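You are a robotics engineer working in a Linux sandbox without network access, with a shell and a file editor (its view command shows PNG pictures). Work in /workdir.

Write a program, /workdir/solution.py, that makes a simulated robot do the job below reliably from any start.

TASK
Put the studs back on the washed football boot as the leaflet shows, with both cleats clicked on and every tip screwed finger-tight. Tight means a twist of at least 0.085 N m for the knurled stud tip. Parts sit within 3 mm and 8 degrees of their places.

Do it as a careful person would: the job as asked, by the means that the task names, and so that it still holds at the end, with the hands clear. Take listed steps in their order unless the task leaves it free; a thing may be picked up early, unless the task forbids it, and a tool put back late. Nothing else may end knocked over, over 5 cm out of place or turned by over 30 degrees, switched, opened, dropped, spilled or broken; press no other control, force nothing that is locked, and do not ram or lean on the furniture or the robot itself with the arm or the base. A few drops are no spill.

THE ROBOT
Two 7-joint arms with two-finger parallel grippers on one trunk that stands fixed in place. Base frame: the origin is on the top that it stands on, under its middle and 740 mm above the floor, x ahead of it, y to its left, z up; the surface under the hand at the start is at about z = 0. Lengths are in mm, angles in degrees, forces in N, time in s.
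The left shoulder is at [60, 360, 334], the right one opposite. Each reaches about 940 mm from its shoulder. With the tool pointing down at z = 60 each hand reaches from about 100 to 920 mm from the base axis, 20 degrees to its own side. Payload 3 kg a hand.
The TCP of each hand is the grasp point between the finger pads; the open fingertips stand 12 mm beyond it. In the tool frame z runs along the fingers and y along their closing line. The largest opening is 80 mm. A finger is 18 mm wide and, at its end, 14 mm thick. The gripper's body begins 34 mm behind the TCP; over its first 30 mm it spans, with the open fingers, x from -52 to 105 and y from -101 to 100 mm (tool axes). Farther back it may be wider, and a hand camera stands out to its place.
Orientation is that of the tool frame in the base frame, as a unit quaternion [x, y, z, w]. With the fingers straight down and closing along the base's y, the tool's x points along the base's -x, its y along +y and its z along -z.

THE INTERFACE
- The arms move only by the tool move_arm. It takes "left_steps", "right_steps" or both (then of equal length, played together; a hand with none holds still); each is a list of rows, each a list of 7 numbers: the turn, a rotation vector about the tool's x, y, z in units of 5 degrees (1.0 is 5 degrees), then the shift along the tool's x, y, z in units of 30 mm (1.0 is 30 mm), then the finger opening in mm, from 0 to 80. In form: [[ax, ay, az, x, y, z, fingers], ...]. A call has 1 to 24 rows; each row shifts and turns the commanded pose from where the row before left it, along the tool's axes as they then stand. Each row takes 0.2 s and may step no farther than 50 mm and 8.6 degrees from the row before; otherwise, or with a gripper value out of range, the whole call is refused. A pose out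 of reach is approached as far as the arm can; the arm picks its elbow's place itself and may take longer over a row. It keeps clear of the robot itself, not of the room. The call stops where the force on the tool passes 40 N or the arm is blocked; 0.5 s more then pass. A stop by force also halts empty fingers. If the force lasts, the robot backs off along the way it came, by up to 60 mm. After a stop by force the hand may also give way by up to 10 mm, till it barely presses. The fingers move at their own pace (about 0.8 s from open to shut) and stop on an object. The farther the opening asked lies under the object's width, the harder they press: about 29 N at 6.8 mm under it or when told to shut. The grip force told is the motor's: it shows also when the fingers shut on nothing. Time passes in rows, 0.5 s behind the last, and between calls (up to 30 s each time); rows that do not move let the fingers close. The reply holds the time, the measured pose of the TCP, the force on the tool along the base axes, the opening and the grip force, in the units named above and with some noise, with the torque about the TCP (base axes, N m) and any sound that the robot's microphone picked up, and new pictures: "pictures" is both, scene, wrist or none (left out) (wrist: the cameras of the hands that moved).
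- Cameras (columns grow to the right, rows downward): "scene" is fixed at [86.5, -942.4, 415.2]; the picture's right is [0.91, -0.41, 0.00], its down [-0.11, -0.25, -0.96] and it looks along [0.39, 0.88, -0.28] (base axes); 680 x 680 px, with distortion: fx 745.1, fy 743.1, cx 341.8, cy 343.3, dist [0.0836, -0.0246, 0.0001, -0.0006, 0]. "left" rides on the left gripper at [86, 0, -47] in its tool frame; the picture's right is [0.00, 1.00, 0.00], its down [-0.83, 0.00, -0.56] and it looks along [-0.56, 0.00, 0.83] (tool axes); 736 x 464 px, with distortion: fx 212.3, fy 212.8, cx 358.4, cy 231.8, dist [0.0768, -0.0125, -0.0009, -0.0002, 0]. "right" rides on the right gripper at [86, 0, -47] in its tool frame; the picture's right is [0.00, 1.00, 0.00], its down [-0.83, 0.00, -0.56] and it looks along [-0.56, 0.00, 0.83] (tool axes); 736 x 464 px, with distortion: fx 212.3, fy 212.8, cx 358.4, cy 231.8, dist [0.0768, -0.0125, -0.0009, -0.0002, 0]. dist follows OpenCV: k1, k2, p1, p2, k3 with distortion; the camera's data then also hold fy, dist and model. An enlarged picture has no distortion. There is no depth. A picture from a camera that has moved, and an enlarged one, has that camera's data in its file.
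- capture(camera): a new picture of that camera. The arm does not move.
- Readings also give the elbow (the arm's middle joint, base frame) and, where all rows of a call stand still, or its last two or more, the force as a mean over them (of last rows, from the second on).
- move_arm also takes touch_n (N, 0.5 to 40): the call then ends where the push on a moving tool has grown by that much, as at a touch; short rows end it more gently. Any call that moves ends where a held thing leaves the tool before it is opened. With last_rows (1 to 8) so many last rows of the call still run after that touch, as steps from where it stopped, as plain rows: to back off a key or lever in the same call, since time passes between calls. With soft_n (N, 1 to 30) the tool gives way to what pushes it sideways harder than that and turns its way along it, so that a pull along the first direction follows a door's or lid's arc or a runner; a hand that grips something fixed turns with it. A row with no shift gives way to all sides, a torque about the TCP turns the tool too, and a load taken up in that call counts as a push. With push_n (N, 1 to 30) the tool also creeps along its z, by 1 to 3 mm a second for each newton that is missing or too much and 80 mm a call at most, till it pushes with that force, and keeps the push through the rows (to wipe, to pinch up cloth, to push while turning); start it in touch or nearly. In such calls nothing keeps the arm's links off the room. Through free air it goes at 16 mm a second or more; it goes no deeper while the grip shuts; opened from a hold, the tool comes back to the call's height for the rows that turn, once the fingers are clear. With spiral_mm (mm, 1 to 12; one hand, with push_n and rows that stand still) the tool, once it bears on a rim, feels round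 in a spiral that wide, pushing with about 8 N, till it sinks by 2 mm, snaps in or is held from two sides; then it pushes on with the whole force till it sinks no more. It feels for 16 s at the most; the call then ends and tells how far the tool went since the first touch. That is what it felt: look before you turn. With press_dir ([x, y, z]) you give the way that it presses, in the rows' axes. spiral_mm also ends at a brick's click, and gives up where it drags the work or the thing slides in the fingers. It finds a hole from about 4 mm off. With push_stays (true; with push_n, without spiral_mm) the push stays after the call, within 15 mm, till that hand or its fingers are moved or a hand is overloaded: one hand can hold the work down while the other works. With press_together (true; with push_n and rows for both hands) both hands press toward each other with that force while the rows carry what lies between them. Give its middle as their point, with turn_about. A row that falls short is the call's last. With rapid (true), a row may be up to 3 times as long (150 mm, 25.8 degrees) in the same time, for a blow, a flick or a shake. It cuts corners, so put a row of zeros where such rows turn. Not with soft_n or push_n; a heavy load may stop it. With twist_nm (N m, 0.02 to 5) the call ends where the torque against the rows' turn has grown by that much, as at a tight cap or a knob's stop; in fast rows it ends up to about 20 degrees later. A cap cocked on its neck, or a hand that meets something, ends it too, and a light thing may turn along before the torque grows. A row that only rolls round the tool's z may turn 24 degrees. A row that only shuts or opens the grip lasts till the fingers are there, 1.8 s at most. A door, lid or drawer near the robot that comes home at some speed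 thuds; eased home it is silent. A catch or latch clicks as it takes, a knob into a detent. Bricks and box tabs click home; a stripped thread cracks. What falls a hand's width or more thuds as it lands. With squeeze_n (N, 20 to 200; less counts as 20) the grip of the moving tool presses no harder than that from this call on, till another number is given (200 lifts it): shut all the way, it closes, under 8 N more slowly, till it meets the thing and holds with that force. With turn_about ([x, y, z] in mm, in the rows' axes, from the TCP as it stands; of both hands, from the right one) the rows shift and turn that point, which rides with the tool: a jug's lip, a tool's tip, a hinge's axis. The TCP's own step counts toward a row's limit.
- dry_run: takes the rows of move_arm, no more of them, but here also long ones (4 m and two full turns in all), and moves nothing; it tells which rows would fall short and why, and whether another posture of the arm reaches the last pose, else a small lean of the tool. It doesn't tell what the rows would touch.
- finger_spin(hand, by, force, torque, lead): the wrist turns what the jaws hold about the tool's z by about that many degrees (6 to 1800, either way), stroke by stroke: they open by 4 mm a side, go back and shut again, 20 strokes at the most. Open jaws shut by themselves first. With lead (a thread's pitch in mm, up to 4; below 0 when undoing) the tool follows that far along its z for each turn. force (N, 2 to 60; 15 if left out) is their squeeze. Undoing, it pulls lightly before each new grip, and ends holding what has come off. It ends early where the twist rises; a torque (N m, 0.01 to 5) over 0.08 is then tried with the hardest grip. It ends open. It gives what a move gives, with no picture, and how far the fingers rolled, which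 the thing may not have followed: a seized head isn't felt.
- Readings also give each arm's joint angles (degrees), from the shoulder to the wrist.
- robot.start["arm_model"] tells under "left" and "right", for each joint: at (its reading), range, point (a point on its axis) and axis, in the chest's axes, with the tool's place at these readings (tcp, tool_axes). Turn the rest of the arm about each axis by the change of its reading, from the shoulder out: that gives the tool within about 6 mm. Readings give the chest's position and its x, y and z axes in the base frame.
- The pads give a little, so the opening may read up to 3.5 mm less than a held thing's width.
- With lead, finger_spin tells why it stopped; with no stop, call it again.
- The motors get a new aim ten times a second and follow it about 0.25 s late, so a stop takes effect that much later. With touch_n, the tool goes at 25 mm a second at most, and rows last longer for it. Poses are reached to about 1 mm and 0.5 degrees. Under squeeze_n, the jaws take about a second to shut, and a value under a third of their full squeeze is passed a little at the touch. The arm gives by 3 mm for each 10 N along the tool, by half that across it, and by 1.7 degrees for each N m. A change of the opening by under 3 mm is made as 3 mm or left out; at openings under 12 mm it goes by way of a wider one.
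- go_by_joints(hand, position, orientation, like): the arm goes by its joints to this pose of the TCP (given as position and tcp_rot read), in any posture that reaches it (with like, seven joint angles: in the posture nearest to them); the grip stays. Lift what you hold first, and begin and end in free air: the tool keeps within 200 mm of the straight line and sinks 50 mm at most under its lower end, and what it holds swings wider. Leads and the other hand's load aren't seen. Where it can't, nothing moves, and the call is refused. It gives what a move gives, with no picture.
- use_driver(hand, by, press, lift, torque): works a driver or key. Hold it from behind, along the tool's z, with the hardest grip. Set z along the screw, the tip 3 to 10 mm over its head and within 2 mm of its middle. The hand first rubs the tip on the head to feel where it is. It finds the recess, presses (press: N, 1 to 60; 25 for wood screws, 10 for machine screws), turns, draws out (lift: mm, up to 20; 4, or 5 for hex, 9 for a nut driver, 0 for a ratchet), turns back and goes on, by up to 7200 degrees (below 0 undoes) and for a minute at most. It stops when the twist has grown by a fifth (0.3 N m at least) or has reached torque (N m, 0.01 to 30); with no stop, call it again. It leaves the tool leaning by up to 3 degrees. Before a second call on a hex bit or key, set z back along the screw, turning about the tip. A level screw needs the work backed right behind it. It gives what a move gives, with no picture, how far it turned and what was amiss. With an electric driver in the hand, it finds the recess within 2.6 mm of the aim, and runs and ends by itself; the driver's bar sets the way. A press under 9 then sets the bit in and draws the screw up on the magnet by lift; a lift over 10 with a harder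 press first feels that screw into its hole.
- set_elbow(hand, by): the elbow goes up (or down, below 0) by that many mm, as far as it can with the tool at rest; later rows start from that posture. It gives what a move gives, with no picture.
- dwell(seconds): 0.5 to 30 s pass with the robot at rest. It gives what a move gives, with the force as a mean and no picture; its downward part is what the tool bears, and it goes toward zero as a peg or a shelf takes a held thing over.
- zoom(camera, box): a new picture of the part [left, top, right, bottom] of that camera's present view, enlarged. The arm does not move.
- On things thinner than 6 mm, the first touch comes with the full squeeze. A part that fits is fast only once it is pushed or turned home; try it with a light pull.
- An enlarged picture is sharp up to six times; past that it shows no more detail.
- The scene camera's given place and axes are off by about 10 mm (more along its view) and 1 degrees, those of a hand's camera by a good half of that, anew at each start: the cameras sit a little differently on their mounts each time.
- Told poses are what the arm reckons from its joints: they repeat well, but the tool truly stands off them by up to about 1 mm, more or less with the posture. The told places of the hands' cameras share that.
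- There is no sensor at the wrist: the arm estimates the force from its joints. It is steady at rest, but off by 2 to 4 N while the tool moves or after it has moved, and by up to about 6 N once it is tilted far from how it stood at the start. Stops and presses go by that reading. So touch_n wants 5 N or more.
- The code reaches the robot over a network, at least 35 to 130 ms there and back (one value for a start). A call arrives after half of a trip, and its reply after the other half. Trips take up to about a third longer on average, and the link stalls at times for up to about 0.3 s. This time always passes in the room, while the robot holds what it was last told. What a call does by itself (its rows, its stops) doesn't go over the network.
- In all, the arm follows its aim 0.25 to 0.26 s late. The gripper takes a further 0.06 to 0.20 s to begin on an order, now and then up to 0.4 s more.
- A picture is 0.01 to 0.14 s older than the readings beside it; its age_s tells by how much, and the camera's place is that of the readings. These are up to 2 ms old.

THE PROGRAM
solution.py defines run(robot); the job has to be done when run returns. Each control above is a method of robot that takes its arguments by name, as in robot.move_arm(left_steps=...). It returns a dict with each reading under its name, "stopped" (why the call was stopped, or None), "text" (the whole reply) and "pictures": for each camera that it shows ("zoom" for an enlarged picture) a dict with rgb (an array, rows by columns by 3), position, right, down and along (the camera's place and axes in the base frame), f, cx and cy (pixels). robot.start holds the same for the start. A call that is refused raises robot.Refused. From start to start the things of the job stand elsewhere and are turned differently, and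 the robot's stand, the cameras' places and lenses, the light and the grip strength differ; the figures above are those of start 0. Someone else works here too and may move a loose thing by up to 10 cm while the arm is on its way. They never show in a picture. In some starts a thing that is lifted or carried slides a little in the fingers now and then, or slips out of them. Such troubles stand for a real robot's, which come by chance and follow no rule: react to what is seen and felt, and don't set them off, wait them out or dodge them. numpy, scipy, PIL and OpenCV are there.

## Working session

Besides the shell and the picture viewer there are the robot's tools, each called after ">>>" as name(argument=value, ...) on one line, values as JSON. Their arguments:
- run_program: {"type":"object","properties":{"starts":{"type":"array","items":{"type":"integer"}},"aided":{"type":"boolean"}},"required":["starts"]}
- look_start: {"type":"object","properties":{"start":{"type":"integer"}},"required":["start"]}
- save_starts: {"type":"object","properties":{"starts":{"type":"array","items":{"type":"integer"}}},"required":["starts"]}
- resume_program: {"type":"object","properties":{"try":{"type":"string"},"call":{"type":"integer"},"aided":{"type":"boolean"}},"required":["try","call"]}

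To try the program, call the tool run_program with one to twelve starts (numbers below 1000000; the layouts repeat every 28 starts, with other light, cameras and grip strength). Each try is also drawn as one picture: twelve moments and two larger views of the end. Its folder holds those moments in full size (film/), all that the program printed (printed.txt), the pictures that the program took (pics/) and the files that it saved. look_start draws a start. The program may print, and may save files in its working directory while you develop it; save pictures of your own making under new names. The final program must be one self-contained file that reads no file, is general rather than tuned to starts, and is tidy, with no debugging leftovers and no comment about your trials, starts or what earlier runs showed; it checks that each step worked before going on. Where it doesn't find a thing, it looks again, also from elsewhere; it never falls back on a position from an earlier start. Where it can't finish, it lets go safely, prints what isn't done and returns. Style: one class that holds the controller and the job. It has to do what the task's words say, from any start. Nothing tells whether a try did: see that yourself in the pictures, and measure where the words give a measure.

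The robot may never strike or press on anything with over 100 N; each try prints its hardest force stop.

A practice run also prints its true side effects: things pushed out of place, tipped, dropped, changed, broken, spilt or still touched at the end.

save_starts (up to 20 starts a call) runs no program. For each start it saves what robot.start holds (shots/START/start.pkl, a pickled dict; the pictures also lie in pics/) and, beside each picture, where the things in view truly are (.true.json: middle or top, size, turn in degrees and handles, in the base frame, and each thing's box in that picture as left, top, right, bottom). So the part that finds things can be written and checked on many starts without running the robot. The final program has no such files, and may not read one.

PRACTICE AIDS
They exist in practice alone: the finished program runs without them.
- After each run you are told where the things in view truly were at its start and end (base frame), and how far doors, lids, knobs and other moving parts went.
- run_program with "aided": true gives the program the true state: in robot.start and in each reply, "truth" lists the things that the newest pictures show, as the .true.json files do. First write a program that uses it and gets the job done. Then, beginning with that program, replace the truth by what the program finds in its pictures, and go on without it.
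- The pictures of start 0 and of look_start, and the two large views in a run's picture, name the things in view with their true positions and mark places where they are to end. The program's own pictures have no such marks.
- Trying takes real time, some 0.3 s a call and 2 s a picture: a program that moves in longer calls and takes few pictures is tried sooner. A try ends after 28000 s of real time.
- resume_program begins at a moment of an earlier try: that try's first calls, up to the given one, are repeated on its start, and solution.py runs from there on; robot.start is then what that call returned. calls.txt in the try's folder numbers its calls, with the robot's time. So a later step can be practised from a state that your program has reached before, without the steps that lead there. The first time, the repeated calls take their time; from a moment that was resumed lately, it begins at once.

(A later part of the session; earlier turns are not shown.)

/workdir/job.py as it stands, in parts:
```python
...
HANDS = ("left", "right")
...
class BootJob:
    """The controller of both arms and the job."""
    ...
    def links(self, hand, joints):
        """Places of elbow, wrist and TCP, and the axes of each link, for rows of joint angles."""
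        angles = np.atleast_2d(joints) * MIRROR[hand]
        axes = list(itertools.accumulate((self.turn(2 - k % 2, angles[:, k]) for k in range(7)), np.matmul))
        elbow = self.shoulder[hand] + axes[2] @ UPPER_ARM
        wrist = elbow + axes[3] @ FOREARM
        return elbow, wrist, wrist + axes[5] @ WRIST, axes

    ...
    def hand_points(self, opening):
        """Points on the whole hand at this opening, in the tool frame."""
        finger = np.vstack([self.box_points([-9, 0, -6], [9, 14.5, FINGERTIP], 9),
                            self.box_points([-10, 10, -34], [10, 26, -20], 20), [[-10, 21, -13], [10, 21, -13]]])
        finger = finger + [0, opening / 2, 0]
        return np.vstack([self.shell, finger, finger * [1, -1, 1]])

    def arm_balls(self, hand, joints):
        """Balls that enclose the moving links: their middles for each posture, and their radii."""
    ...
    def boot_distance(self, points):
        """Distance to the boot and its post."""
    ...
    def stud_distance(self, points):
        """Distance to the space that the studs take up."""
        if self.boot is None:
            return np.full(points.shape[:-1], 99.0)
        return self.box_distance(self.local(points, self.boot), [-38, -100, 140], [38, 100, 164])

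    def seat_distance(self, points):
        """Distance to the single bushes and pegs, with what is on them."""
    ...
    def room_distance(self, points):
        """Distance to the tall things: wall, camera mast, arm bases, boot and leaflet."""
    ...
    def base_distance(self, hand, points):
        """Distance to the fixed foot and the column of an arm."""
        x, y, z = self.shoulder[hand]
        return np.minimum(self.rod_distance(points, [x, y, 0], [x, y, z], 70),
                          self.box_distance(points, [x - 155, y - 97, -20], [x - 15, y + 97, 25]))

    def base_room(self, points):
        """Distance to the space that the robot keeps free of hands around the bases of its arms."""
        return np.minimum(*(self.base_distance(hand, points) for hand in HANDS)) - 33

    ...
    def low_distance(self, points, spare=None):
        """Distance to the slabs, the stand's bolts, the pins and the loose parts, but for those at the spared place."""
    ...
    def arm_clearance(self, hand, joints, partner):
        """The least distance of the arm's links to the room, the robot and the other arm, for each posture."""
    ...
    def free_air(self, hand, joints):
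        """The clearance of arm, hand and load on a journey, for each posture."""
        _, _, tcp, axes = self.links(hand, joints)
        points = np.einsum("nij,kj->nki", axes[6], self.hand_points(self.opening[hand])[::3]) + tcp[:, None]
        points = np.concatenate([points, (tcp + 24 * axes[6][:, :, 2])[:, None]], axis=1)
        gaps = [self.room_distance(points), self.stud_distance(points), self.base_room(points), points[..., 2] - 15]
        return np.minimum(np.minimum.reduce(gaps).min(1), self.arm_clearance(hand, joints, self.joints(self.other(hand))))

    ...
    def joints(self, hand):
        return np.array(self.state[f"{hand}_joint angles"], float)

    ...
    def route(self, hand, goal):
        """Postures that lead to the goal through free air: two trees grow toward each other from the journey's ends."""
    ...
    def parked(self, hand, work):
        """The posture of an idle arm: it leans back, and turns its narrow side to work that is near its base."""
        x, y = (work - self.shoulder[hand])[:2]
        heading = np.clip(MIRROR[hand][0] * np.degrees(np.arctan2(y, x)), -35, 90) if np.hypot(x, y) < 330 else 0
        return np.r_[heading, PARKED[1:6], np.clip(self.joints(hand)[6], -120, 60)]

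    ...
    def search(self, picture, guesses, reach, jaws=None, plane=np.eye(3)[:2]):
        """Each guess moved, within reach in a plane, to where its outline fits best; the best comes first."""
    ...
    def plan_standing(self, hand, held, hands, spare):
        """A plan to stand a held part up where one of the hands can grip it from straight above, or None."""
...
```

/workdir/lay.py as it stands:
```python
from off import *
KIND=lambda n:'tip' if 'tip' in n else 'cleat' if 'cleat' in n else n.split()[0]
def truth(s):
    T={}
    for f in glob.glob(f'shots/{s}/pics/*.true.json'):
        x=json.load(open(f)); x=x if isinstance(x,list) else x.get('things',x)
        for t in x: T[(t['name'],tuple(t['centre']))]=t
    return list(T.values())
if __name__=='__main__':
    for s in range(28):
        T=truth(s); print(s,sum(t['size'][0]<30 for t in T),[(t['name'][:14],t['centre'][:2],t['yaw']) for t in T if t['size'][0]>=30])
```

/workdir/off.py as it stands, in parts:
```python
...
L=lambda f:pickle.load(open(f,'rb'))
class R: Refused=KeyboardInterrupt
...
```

```bash
cd /workdir; grep -v "^\S* *survey\|^ \[" runs/040_start53/log.txt | cut -c1-190 | sed -n 1,48p; echo ......; grep -n -B3 -A3 "RAISED\|! go_by\|! move_arm \[\] [^N]" runs/040_start54/log.txt | cut -c1-230 | head -40
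```

```text
45  get_bearings left -> None mount[-2.99, 0.37, -8.45, -0.61, -0.14, 0.69] sole[ 189.2 -150.1   -0.2    0.4] leaf[ 413.9 -422.6   -3.7] cpu11
91  get_bearings right -> None mount[5.06, 5.64, 8.49, -0.49, 0.53, 0.3] sole[ 190.2 -149.5    0.1    0.5] leaf[ 416.4 -413.7   -2.7] 
138   plan_fetch 2 <l [192   0   0   0   0] c0.0 (cleat [339.5  73.    7. ]  1.52)> 
170   examine left -> (cleat [339.3  74.1   7. ]  2.00) k1 w20.4 T blue [0.7 0.9 0. ]/0 
176     descend [0.3 0.1 0.2] 
187     check_grip left -> (cleat [-0.7 -0.3  6.3]  0.68) k2 w12.8 T blue [1.1 1.  0.6]/1 
187     sight_seat left [  0.  -27.  147.3] -> [ 189.1 -177.4  147.7] k3 w12.8  
192       descend [ 0.  -0.1 -3.2] 
195    offer left [  0.  -27.  147.3] -> None p[ 189.4 -177.9  158. ] F[-0.5 -0.6  1. ] w12.8 g23.5 sunk3.1 held[-0.4 -0.3  6.4] 
195    wriggle left [  0.  -27.  147.3] 1.8 -> None p[ 189.4 -177.9  158. ] F[-0.5 -0.6  1. ] w12.8 g23.5 sunk3.1 held[-0.4 -0.3  6.4] 
207   click_on RAISED Trouble('the cleat does not snap on') p[ 189.6 -178.7  156.3] F[-4.3  9.6 29.3] w12.6 g24.2
207  next_step RAISED Trouble('the cleat does not snap on') 
211   check_grip left -> (cleat [-1.6 -0.4  6.3]  0.64) k4 w12.6 T blue [1.6 1.9 0.9]/2 
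226  put_aside left left right -> None <l [] c0.0 (cleat [400.   10.2   7. ]  2.00)>T blue [ 3.  -0.2  0. ]/0 
241    excess left cleat [  0.  -27.  147.3] -> -4.6  
247   make_good left cleat [  0.  -27.  147.3] -> False  
247   plan_fetch 2 <l [180   0   0   0   0] c0.0 (cleat [401.9   7.6   7. ]  1.51)> 
265   examine left -> (cleat [402.4   9.6   7. ]  2.00) k5 w21.0 T blue [0.6 0.4 0. ]/0 
271     descend [0.2 0.1 0.2] 
281     check_grip left -> (cleat [-0.6 -0.2  6.3]  0.69) k6 w12.6 T blue [0.9 1.1 0.6]/0 
281     sight_seat left [  0.  -27.  147.3] -> [ 188.6 -176.6  147.7] k7 w12.6  
287       descend [ 0.3 -0.5 -3. ] 
289    offer left [  0.  -27.  147.3] -> None p[ 188.7 -176.8  157.8] F[-2.1 -0.7  1.6] w12.6 g24.5 sunk3.3 held[-0.2 -0.2  6.4] 
289    wriggle left [  0.  -27.  147.3] 1.8 -> None p[ 188.7 -176.8  157.8] F[-2.1 -0.7  1.6] w12.6 g24.5 sunk3.3 held[-0.2 -0.2  6.4] 
302   click_on RAISED Trouble('the cleat does not snap on') p[ 189.2 -177.4  156.3] F[-2.9  7.3 30. ] w12.8 g23.7
302  next_step RAISED Trouble('the cleat does not snap on') 
305   check_grip left -> (cleat [-0.9  0.3  6.3]  0.68) k8 w12.6 T blue [1.  1.5 0.2]/1 
320  put_aside left left right -> None <l [] c0.0 (cleat [400.   11.1   7. ]  2.00)>T blue [1.  0.9 0. ]/0 
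338    excess left cleat [  0.  -27.  147.3] -> -4.5  
343   make_good left cleat [  0.  -27.  147.3] -> False  cpu5
343   plan_fetch 2 <l [180   0   0   0   0] c0.0 (cleat [400.    9.2   7. ]  1.53)> 
360   examine left -> (cleat [400.3  11.4   7. ]  2.00) k9 w21.0 T blue [0.7 0.6 0. ]/0 
366     descend [ 0.6 -0.6  0.4] 
380     check_grip left -> (cleat [-0.1 -0.8  6.1]  0.64) k10 w12.8 T blue [1.1 1.2 0.5]/0 
380     sight_seat left [  0.  -27.  147.3] -> [ 189.2 -176.3  147.7] k11 w12.8  
385       descend [-0.3 -0.3 -2.8] 
387    offer left [  0.  -27.  147.3] -> None p[ 189.7 -176.4  158. ] F[-1.3 -1.   1.1] w12.8 g24.2 sunk2.8 held[-0.5 -0.8  6.1] 
387    wriggle left [  0.  -27.  147.3] 1.8 -> None p[ 189.7 -176.4  158. ] F[-1.3 -1.   1.1] w12.8 g24.2 sunk2.8 held[-0.5 -0.8  6.1] 
400   click_on RAISED Trouble('the cleat does not snap on') p[ 189.9 -177.5  156.5] F[-1.6  6.1 30.5] w12.6 g24.4
400  next_step RAISED Trouble('the cleat does not snap on') 
403   check_grip left -> (cleat [-1.1 -0.1  6. ]  0.63) k12 w12.6 T blue [-0.5  2.1  1.1]/1 
420  put_aside left left right -> None <l [] c0.0 (cleat [400.   11.4   7. ]  2.00)>T blue [ 1.  -1.4  0. ]/0 
436    excess left cleat [  0.  -27.  147.3] -> -3.7  
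444   make_good left cleat [  0.  -27.  147.3] -> False  
444   plan_fetch 2 <l [180   0   0   0   0] c0.0 (cleat [399.3   8.    7. ]  1.52)> 
460   examine left -> (cleat [400.1   9.6   7. ]  2.00) k13 w21.0 T blue [0.9 0.4 0. ]/0 
466     descend [-0.5 -0.9  0.4] 
478     check_grip left -> (cleat [0.5 0.3 6.1]  0.71) k14 w12.6 T blue [1.3 0.3 0.1]/0 
......
1:43  get_bearings RAISED Trouble('the left camera does not make out the bushes') p[111.3 -83.9 277.3] F[-0.9  1.5 -2.6] w80.1 g0.1
2-70  get_bearings left -> None mount[-0.26, -2.68, 2.65, -0.58, 0.26, 0.29] sole[190.1   1.3  -0.    0.5] leaf[ 416.9 -200.    -8. ] 
3-100  get_bearings right -> None mount[-1.1, -0.57, -1.73, 0.46, 0.04, -0.36] sole[189.9   1.4   0.    0.5] leaf[ 416.5 -203.    -7. ] 
4-132  survey [[  89.9    1.4] [ 259.9  251.4] [ 309.9    1.4] [ 259.9  -> None {'peg board': '[290.2 275.3  55.3]', 'block': '[ 242.6 -264.4   64.4]'} w[256 270]1.8 w[227 230]1.8 w[325 282]1.8 w[353 323]1.7 o[284 311]1.6 o[313 35
--
6-167   examine right -> (cleat [127.  183.4   7. ]  2.00) k1 w21.3 T blue [ 0.  -0.4  0. ]/0 
7-173     descend [-0.7 -0.4 -0.5] 
8-176    check_grip right -> (cleat [5.9 0.7 8.4] [0.11, 0.0, -0.99] 0.64) k2 w12.7 T blue [ 0.7 -1.1  1. ]/0 
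9:188    ! go_by_joints [] stopped (right hand): the force on the tool passed its limit at 105 N (the readings are from after the stop); 
10:188    travel RAISED Trouble('the right arm was held up on its way') p[200.7 178.3  90.7] F[-0.2  0.6 -1.7] w12.7 g35.0 [ 65.6  26.8   9.9 119.8  -7.4  41.6  18.2]
11:188   put_aside RAISED Trouble('the right arm was held up on its way') p[200.7 178.3  90.7] F[-0.2  0.6 -1.7] w12.7 g35.0
12:188  next_step RAISED Trouble('the right arm was held up on its way') 
13-188   check_grip right -> (cleat [7.7 2.4 8.4] [0.14, 0.0, -0.99] 0.62) k3 w12.7 T blue [ 0.2 -0.6 -0.2]/2 
14-202  put_aside right left right -> None <r [] c0.5 (cleat [360.   81.4   7. ]  2.00)>T blue [ 0.  -2.4  0. ]/0 
15-202   plan_fetch 2 <l [180   0   0   0   0] c1.0 (cleat [360.   81.4   7. ]  2.00)> 
--
45-365   examine right -> (orange [284.9 311.3  21. ]  2.00) k12 w25.0 T orang[ 0.1 -0.3  0. ]/0 
46-371     descend [-0.2 -0.1 -1.2] 
47-381    check_grip right -> (orange [-2.  -0.   9.7]  0.74) k13 w16.6 T orang[ 0.1 -1.6  1. ]/0 
48:381   offer RAISED Trouble('the orange collar has shifted in the fingers') p[171.4  89.6 207.7] F[-1.6 -0.5 -0.9] w16.6 g35.7
49:381  next_step RAISED Trouble('the orange collar has shifted in the fingers') 
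50-383   check_grip right -> (orange [-1.4  0.3  9.6]  0.75) k14 w16.6 T orang[ 0.5 -1.8  0.4]/0 
51-402  put_aside right left right -> None <r [] c1.1 (orange [360.   38.5   5. ]  2.00)>T orang[ 1.  -1.5  0. ]/0 
52-419    excess right orange [-21.  91. 150.] -> -2.0  
```

```bash
cd /workdir && awk '$2>170 && $2<192' runs/040_start54/calls.txt | tr '\n' ';'; echo; awk '$2>186 && $2<200' runs/040_start53/calls.txt | tr '\n' ';'; echo; for s in 34 74 38 29 54; do grep -A3 "offer.*147.3" runs/040_start$s/log.txt | grep "wriggle\|snap\|click" | cut -c1-150; done; ls runs/040_start54/film | head -20; sed -n 5p runs/040_start54/log.txt | cut -c1-150
```

```text
140 170.9 s move_arm;141 171.7 s move_arm;142 172.5 s move_arm;143 173.3 s move_arm;144 174.7 s move_arm;145 175.5 s move_arm;146 176.5 s move_arm;147 176.6 s zoom;148 176.8 s capture;149 180.9 s go_by_joints;150 186.4 s move_arm;151 187.7 s go_by_joints;152 187.8 s zoom;153 188.0 s capture;154 190.8 s go_by_joints;
135 186.1 s go_by_joints;136 186.9 s move_arm;137 187.0 s zoom;138 187.2 s capture;139 187.2 s zoom;140 188.1 s move_arm;141 189.2 s move_arm;142 190.2 s move_arm;143 191.2 s move_arm;144 192.1 s move_arm;145 194.9 s move_arm;146 196.7 s move_arm;147 198.5 s move_arm;
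211    wriggle left [  0.  -27.  147.3] 1.8 -> None p[ 240.2 -227.2  157.9] F[0.6 2.2 3.1] w12.9 g34.0 sunk2.6 held[ 0.2 -0.3  6.3] 
216    ! move_arm ['heard: snap'] None
218   click_on left [  0.  -27.  147.3] -> None p[ 239.9 -226.6  155.4] F[-0.1  0.6  1.7] w19.9 g0.0 
304    wriggle left [ -3.  -90.  147.3] 1.8 -> None p[ 236.3 -290.4  157.5] F[-0.7  0.6  2. ] w12.8 g34.2 sunk3.0 held[0.6 0.2 6.3] 
313    ! move_arm ['heard: snap'] None
316   click_on left [ -3.  -90.  147.3] -> None p[ 236.3 -289.5  154.8] F[-1.2  0.4  0.6] w19.7 g0.1 
135    wriggle left [  0.  -27.  147.3] 1.8 -> None p[290.  -77.7 158.2] F[ 1.5 -0.4  0.9] w12.5 g31.6 sunk3.0 held[ 0.2 -0.5  6.7] 
140    ! move_arm ['heard: snap'] None
142   click_on left [  0.  -27.  147.3] -> None p[289.6 -77.3 156. ] F[ 2.6  0.6 -1.2] w19.5 g0.1 
181    wriggle left [ -3.  -90.  147.3] 1.8 -> None p[ 286.5 -141.4  157.6] F[-1.   2.2  7. ] w12.5 g31.0 sunk3.3 held[ 0.4 -0.5  6.4] 
185    ! move_arm ['heard: snap'] None
187   click_on left [ -3.  -90.  147.3] -> None p[ 286.2 -140.7  154.9] F[ 1.2 -0.1 -0.2] w19.8 g0.1 
158    wriggle left [  0.  -27.  147.3] 1.8 -> None p[290.5 123.1 158.5] F[-0.2  0.5  5.7] w13.0 g35.2 sunk3.2 held[-0.3 -0.5  7.2] 
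163    ! move_arm ['heard: snap'] None
166   click_on left [  0.  -27.  147.3] -> None p[290.1 123.2 156.9] F[-0.1  0.2 -0.7] w19.8 g0.1 
258    wriggle left [ -3.  -90.  147.3] 1.8 -> None p[287.7  58.7 157.4] F[0.7 0.6 7.3] w13.0 g35.6 sunk3.7 held[ 0.3 -0.2  6.6] 
267    ! move_arm ['heard: snap'] None
269   click_on left [ -3.  -90.  147.3] -> None p[287.4  59.4 155.1] F[ 2.  -0.3 -0.1] w19.8 g0.0 
208    wriggle left [  0.  -27.  147.3] 1.8 -> None p[239.9  23.9 157.6] F[-1.5 -1.1  8.5] w12.5 g43.0 sunk3.1 held[ 0.  -0.4  6.3] 
215    ! move_arm ['heard: snap'] None
216   click_on left [  0.  -27.  147.3] -> None p[239.5  24.4 156.4] F[-0.6 -0.4  0. ] w19.5 g0.0 
294    wriggle left [ -3.  -90.  147.3] 1.8 -> None p[236.5 -39.  157.9] F[-0.2  0.5  0.1] w12.5 g42.9 sunk3.2 held[ 0.3 -0.6  6.7] 
303    ! move_arm ['heard: snap'] None
307   click_on left [ -3.  -90.  147.3] -> None p[236.7 -39.4 156.2] F[-0.1  0.6 -0.7] w19.5 g0.2 
246    wriggle left [  0.  -27.  147.3] 1.8 -> None p[190.9 -29.  157.9] F[-1.3  1.6  2.2] w12.5 g35.2 sunk3.7 held[0.1 0.3 6.7] 
253    ! move_arm ['heard: snap'] None
255   click_on left [  0.  -27.  147.3] -> None p[190.7 -29.  155.3] F[-2.5  0.2  1.1] w19.5 g0.1 
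337    wriggle right [ -3.  -90.  147.3] 1.8 -> None p[185.3 -91.6 156.9] F[-1.3  0.6  1.1] w12.5 g34.5 sunk4.3 held[-0.3  0.4  6.4] 
344    ! move_arm ['heard: snap'] None
346   click_on right [ -3.  -90.  147.3] -> None p[185.4 -91.3 156. ] F[-0.4  0.   0.6] w19.5 g0.1 
00_0s.png
01_48s.png
02_105s.png
03_186s.png
04_297s.png
05_461s.png
06_791s.png
07_997s.png
08_1228s.png
09_1540s.png
10_1948s.png
11_2316s.png
132   plan_fetch 2 <r [88  8  0  6  9] c3.7 (cleat [127.2 183.3   7. ]  1.56)> 
```

```bash
cd /workdir && cat > t52.py <<'E'
from off import *
run='runs/040_start54'
r=R(); r.start=L(f'{run}/start.pkl'); j=BootJob(r)
for k,v in L(f'{run}/s00.pkl').items(): setattr(j,k,v)
p=L(glob.glob(f'{run}/k002*')[0]); p3=L(glob.glob(f'{run}/k003*')[0])
print(p['arms'],p3['arms'])
j.state=dict(j.state)
def setq(h,q):
    _,_,tcp,axes=j.links(h,q); j.state.update({f'{h}_joint angles':q.copy(),f'{h}_position':tcp[0],f'{h}_tcp_rot':Rotation.from_matrix(axes[6][0]).as_quat()})
for h in HANDS: setq(h,p['arms'][h])
j.opening['right']=0; j.loose=[x for x in j.loose if np.linalg.norm(x['at'][:2]-[127,183])>10]
held=p['result']; j.memo={}
plan=j.plan_standing('right',held,HANDS,None); print(plan['places'][[0,-1]],plan['door'], 'park',j.parked('left',plan['places'][0]))
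setq('left',p3['arms']['left'])
start=j.joints('right')
for node in j.route('right',plan['door']):
    legs=int(np.ceil((abs(node-start)/[50,50,50,50,70,70,110]).max())); print('node',node,legs)
    for q in np.linspace(start,node,9): print('  ',q.round(),j.links('right',q)[2][0].round(),j.free_air('right',q).round())
    start=node
print(j.free_air('right',p3['arms']['right']))
E
python t52.py
```

```text
{'left': array([ 65.4, -40.4,   0. ,  65.7,   2.5,  89.5,  41.2]), 'right': array([ 73. ,  30.8,  10. , 118.1,  -9.4,  39.9,   3.6])} {'left': array([ 13.2, -39.8,   0.6,  64.7, -12.3,  91.1,  47.3]), 'right': array([ 65.6,  26.8,   9.9, 119.8,  -7.4,  41.6,  18.2])}
[[366.57  83.09  14.69]
 [370.79  84.63  64.45]] [ 42.39  27.8   11.55 124.4   -3.67  33.52  36.03] park [  0.  -40.    0.   65.    0.   90.   41.2]
node [ 46.34   6.01   7.88 120.43   3.08  58.75  32.5 ] 1
   [ 73.  31.  10. 118.  -9.  40.   4.] [128. 196.  63.] [-9.]
   [ 70.  28.  10. 118.  -8.  42.   7.] [165. 192.  89.] [5.]
   [ 66.  25.   9. 119.  -6.  45.  11.] [200. 185. 114.] [11.]
   [ 63.  22.   9. 119.  -5.  47.  14.] [234. 175. 140.] [32.]
   [ 60.  18.   9. 119.  -3.  49.  18.] [266. 162. 165.] [39.]
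   [ 56.  15.   9. 120.  -2.  52.  22.] [296. 146. 190.] [63.]
   [ 53.  12.   8. 120.  -0.  54.  25.] [323. 127. 215.] [98.]
   [ 50.   9.   8. 120.   2.  56.  29.] [348. 107. 240.] [130.]
   [ 46.   6.   8. 120.   3.  59.  32.] [371.  85. 264.] [157.]
node [ 42.39  27.8   11.55 124.4   -3.67  33.52  36.03] 1
   [ 46.   6.   8. 120.   3.  59.  32.] [371.  85. 264.] [157.]
   [ 46.   9.   8. 121.   2.  56.  33.] [375.  87. 239.] [142.]
   [ 45.  11.   9. 121.   1.  52.  33.] [378.  89. 213.] [128.]
   [ 45.  14.   9. 122.   1.  49.  34.] [380.  90. 188.] [108.]
   [ 44.  17.  10. 122.  -0.  46.  34.] [381.  90. 163.] [91.]
   [ 44.  20.  10. 123.  -1.  43.  35.] [380.  90. 138.] [75.]
   [ 43.  22.  11. 123.  -2.  40.  35.] [378.  88. 113.] [62.]
   [ 43.  25.  11. 124.  -3.  37.  36.] [375.  87.  88.] [49.]
   [ 42.  28.  12. 124.  -4.  34.  36.] [371.  85.  64.] [26.]
[-2.06]
```

View /workdir/runs/040_start54/film/03_186s.png

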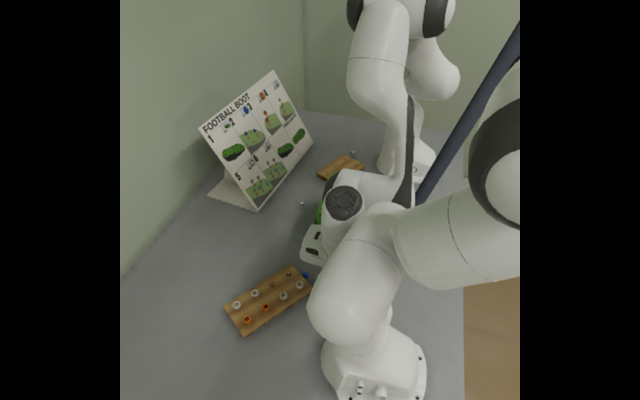

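```bash
cd /workdir && cat >> t52.py <<'E'
print('-----')
def comps(q):
    _,_,tcp,axes=j.links('right',q); P=j.hand_points(0)@axes[6][0].T+tcp[0]
    d={'boot':j.boot_distance(P),'room':j.room_distance(P),'stud':j.stud_distance(P),'seat':j.seat_distance(P),'base':j.base_room(P),'low':j.low_distance(P)}
    b,rad=j.arm_balls('right',q); b=b[0]
    e={'aroom':j.room_distance(b)-rad,'astud':j.stud_distance(b)-10-rad,'abase':j.base_distance('left',b)-15-rad}
    return ' '.join(f'{k}{v.min():.0f}{j.hand_points(0)[v.argmin()].round().astype(int)}' for k,v in d.items())+' '+' '.join(f'{k}{v.min():.0f}#{v.argmin()}' for k,v in e.items())+f" arm{j.arm_clearance('right',q,j.joints('left'))[0]:.0f} sub{j.room_distance(P[::3]).min():.0f}"
a,b=p['arms']['right'],p3['arms']['right']
for t in (0,.5,1,1.2,1.5): print(t,comps(a+t*(b-a)))
print(p['sole']['right'],[L(f)['sole']['right'] for f in sorted(glob.glob(f'{run}/k*sight*'))[:2]])
E
python t52.py | sed -n '/-----/,$p'; grep -m1 next_step.*DONE runs/040_start54/log.txt
```

```text
-----
0 boot17[110 -14 -71] room17[110 -14 -71] stud17[102 -14 -60] seat17[102 -14 -60] base11[-53  17 -81] low41[ -9 -14  12] aroom87#14 astud62#16 abase14#22 arm-9 sub18
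0.5 boot-0[ 95 -14 -49] room-0[ 95 -14 -49] stud1[102 -14 -60] seat11[102 -14 -60] base-0[ -30  102 -104] low46[-9  0 12] aroom99#21 astud71#16 abase42#22 arm22 sub9
1 boot10[ 95   5 -49] room10[ 95   5 -49] stud-6[ 95 -14 -49] seat-1[ 95 -14 -49] base13[ -30  102 -104] low61[-9 14 12] aroom105#21 astud83#17 abase75#22 arm59 sub10
1.2 boot14[ 95  14 -49] room14[ 95  14 -49] stud-8[ 95 -14 -49] seat3[ 95  -5 -49] base25[ -30  102 -104] low66[-9  0 12] aroom107#21 astud88#17 abase90#22 arm68 sub15
1.5 boot21[ 95  14 -49] room21[ 95  14 -49] stud-1[ 95  -5 -49] seat10[ 95  14 -49] base46[  -6  104 -128] low73[-9 14 12] aroom111#21 astud95#20 abase112#22 arm80 sub22
[189.87   1.41   0.04   0.49] [array([191.29,  -1.21,  -1.35,   0.49]), array([190.79,  -1.5 ,  -1.25,   0.49])]
262  next_step  -> None DONE boot[191.3  -1.2  -1.4] cpu6
```

```bash
cd /workdir; for s in 74 29; do grep -B4 -A2 "shifted" runs/040_start$s/log.txt | grep -v next_step | cut -c1-170; done; grep -B3 "slipped" runs/040_start74/log.txt | head -5| cut -c1-200; echo; grep -B4 "pick RAISED" runs/040_start38/log.txt | grep -v "next_step\|^--" | cut -c1-200; grep -h "descend" runs/040*/log.txt | python -c "
import sys,re,numpy as np
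R=[];S=[]
for l in sys.stdin:
    v=np.array(re.search(r'\[(.*)\]',l).group(1).split(),float); (S if v[2]<-2 and 'STOP' not in l else R).append(v)
for A in (R,S): A=np.array(A); print(len(A),A.mean(0).round(2),A.std(0).round(2))"
```

```text
781   plan_fetch 2 <r [96  0  0  0  0] c1.0 (white [161.  190.3  19.5]  1.71)> 
794   examine right -> (white [162.  189.3  19.5]  2.00) k30 w25.0 T white[-0.   0.7  0.5]/0 
799     descend [ 0.3  0.1 -0.1] 
811    check_grip right -> (white [ 5.2 -0.7 10.1]  0.42) k31 w16.3 T white[ 5.6 -1.7 -3.5]/1 
811   offer RAISED Trouble('the white collar has shifted in the fingers') p[320.5 -98.9 205.6] F[0.1 0.  2.5] w16.3 g31.0
812   check_grip right -> (white [ 4.8 -0.4 10.4]  0.40) k32 w16.3 T white[ 5.8 -1.3 -4.1]/1 
827  put_aside right left right -> None <r [] c0.8 (white [480.   71.5   3.5]  2.00)>T white[-6.   1.5  0.5]/0 
312   plan_fetch 2 <r [204   0   0   0   0] c0.4 (orange [353.1 373.7  21. ]  1.62)> 
331   examine right -> (orange [355.  372.6  21. ]  2.00) k11 w25.0 T orang[-1.   0.4  0. ]/0 
337     descend [ 0.4 -0.2 -0.3] 
349    check_grip right -> (orange [1.7 0.6 9.7]  0.72) k12 w16.4 T orang[-0.   2.3  0.1]/1 
349   offer RAISED Trouble('the orange collar has shifted in the fingers') p[218.2 141.6 207.6] F[-1.3 -0.3  1. ] w16.4 g42.6
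350   check_grip right -> (orange [1.7 0.7 9.9]  0.72) k13 w16.4 T orang[-0.   2.4  0.4]/1 
368  put_aside right left right -> None <r [] c1.1 (orange [440.  210.8   5. ]  2.00)>T orang[ 2.  -1.8  0. ]/0 
1166   plan_fetch 4 <l [144   0   0   0   0] c0.7 (tip [480.   70.7   8. ]  2.00)> 
1194   examine left -> (tip [479.3  70.3   8. ]  2.00) k44 w21.1 T knurl[ 0.7 -0.3  0. ]/0 
1200     descend [-0.1 -0.6  0.2] 
1207   travel RAISED Trouble('the tip slipped out of the fingers') p[453.8  41.  261.3] F[-0.7 -2.4 -2.1] w0.0 g24.7 [   0.8   -2.5   38.1  132.1    1.5   49.7 -133.4]
1207  next_step RAISED Trouble('the tip slipped out of the fingers') 

1737   plan_fetch 3 <r [205  53   0  -3  10] c13.4 (tip [232.1 213.1   8. ]  1.10)> cpu31
1788   examine right -> (tip [232.  212.8   8. ]  2.00) k60 w20.9 T knurl[-1.   0.2  0. ]/0 
1794     descend [ 4.4  0.2 -4.1] STOP
1794   pick RAISED Trouble('the fingers met something beside the tip') p[225.3 209.6  23.9] F[1.  0.1 1.1] w20.9 g0.4 [  80.9   38.3    0.2  118.6 -104.8   43.6  -29.4]
1798   plan_fetch 1 <r [ 23 -34  -2  -5   9] c15.7 (tip [232.  212.8   8. ]  2.00)> cpu15
1824   examine right -> (tip [231.2 212.6   8. ]  2.00) k61 w20.9 T knurl[-0.2  0.4  0. ]/0 
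1831     descend [-1.1  0.6 -3.1] STOP
1831   pick RAISED Trouble('the fingers met something beside the tip') p[220.8 208.2  18.9] F[ 0.2  2.  -1.5] w20.9 g0.1 [118.8  49.1 -42.8 125.  -29.2  -0.9  97.2]
1834   plan_fetch 1 <l [206  53   0  -3  10] c12.0 (tip [231.2 212.6   8. ]  2.00)> cpu14
1876   examine left -> (tip [231.2 212.6   8. ]  2.00) k62 w20.9 T knurl[-0.2  0.4  0. ]/0 
1883     descend [ 4.6 -0.1 -3.8] 
1883   pick RAISED Trouble('the fingers met something beside the tip') p[225.1 209.7  24.3] F[1.5 0.4 4.1] w20.9 g0.0 [ 77.   18.3  -4.4 167.5 -85.3  51.3   7.1]
1886   plan_fetch 1 <r [205  53   0  -3  10] c15.6 (tip [231.2 212.6   8. ]  2.00)> cpu15
1930   examine right -> (tip [231.8 212.7   8. ]  2.00) k63 w20.9 T knurl[-0.8  0.3  0. ]/0 
1935     descend [ 4.  -0.1 -3.9] STOP
1935   pick RAISED Trouble('the fingers met something beside the tip') p[225.8 210.1  23.4] F[ 0.4  0.3 -0.4] w20.9 g0.0 [  71.8   39.2   10.2  118.3 -105.3   49.3  -30.6]
1937   plan_fetch 1 <r [ 23 -34  -2  -5   9] c17.5 (tip [231.8 212.7   8. ]  2.00)> cpu14
1962   examine right -> (tip [232.7 213.2   8. ]  2.00) k64 w20.9 T knurl[-1.7 -0.2  0. ]/0 
1967     descend [-2.2  0.2 -4.1] STOP
1967   pick RAISED Trouble('the fingers met something beside the tip') p[222.8 208.6  20.3] F[ 2.   0.7 -0.4] w20.9 g0.1 [118.3  48.8 -42.8 124.8 -31.1  -0.9  98.6]
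122 [-0.07 -0.02 -0.1 ] [0.71 0.37 0.8 ]
75 [ 0.07 -0.08 -2.93] [0.64 0.39 0.36]
```

```bash
cd /workdir && wc -l job.py dbg.py mock.py
```

```text
  1663 job.py
   103 dbg.py
    95 mock.py
  1861 total
```

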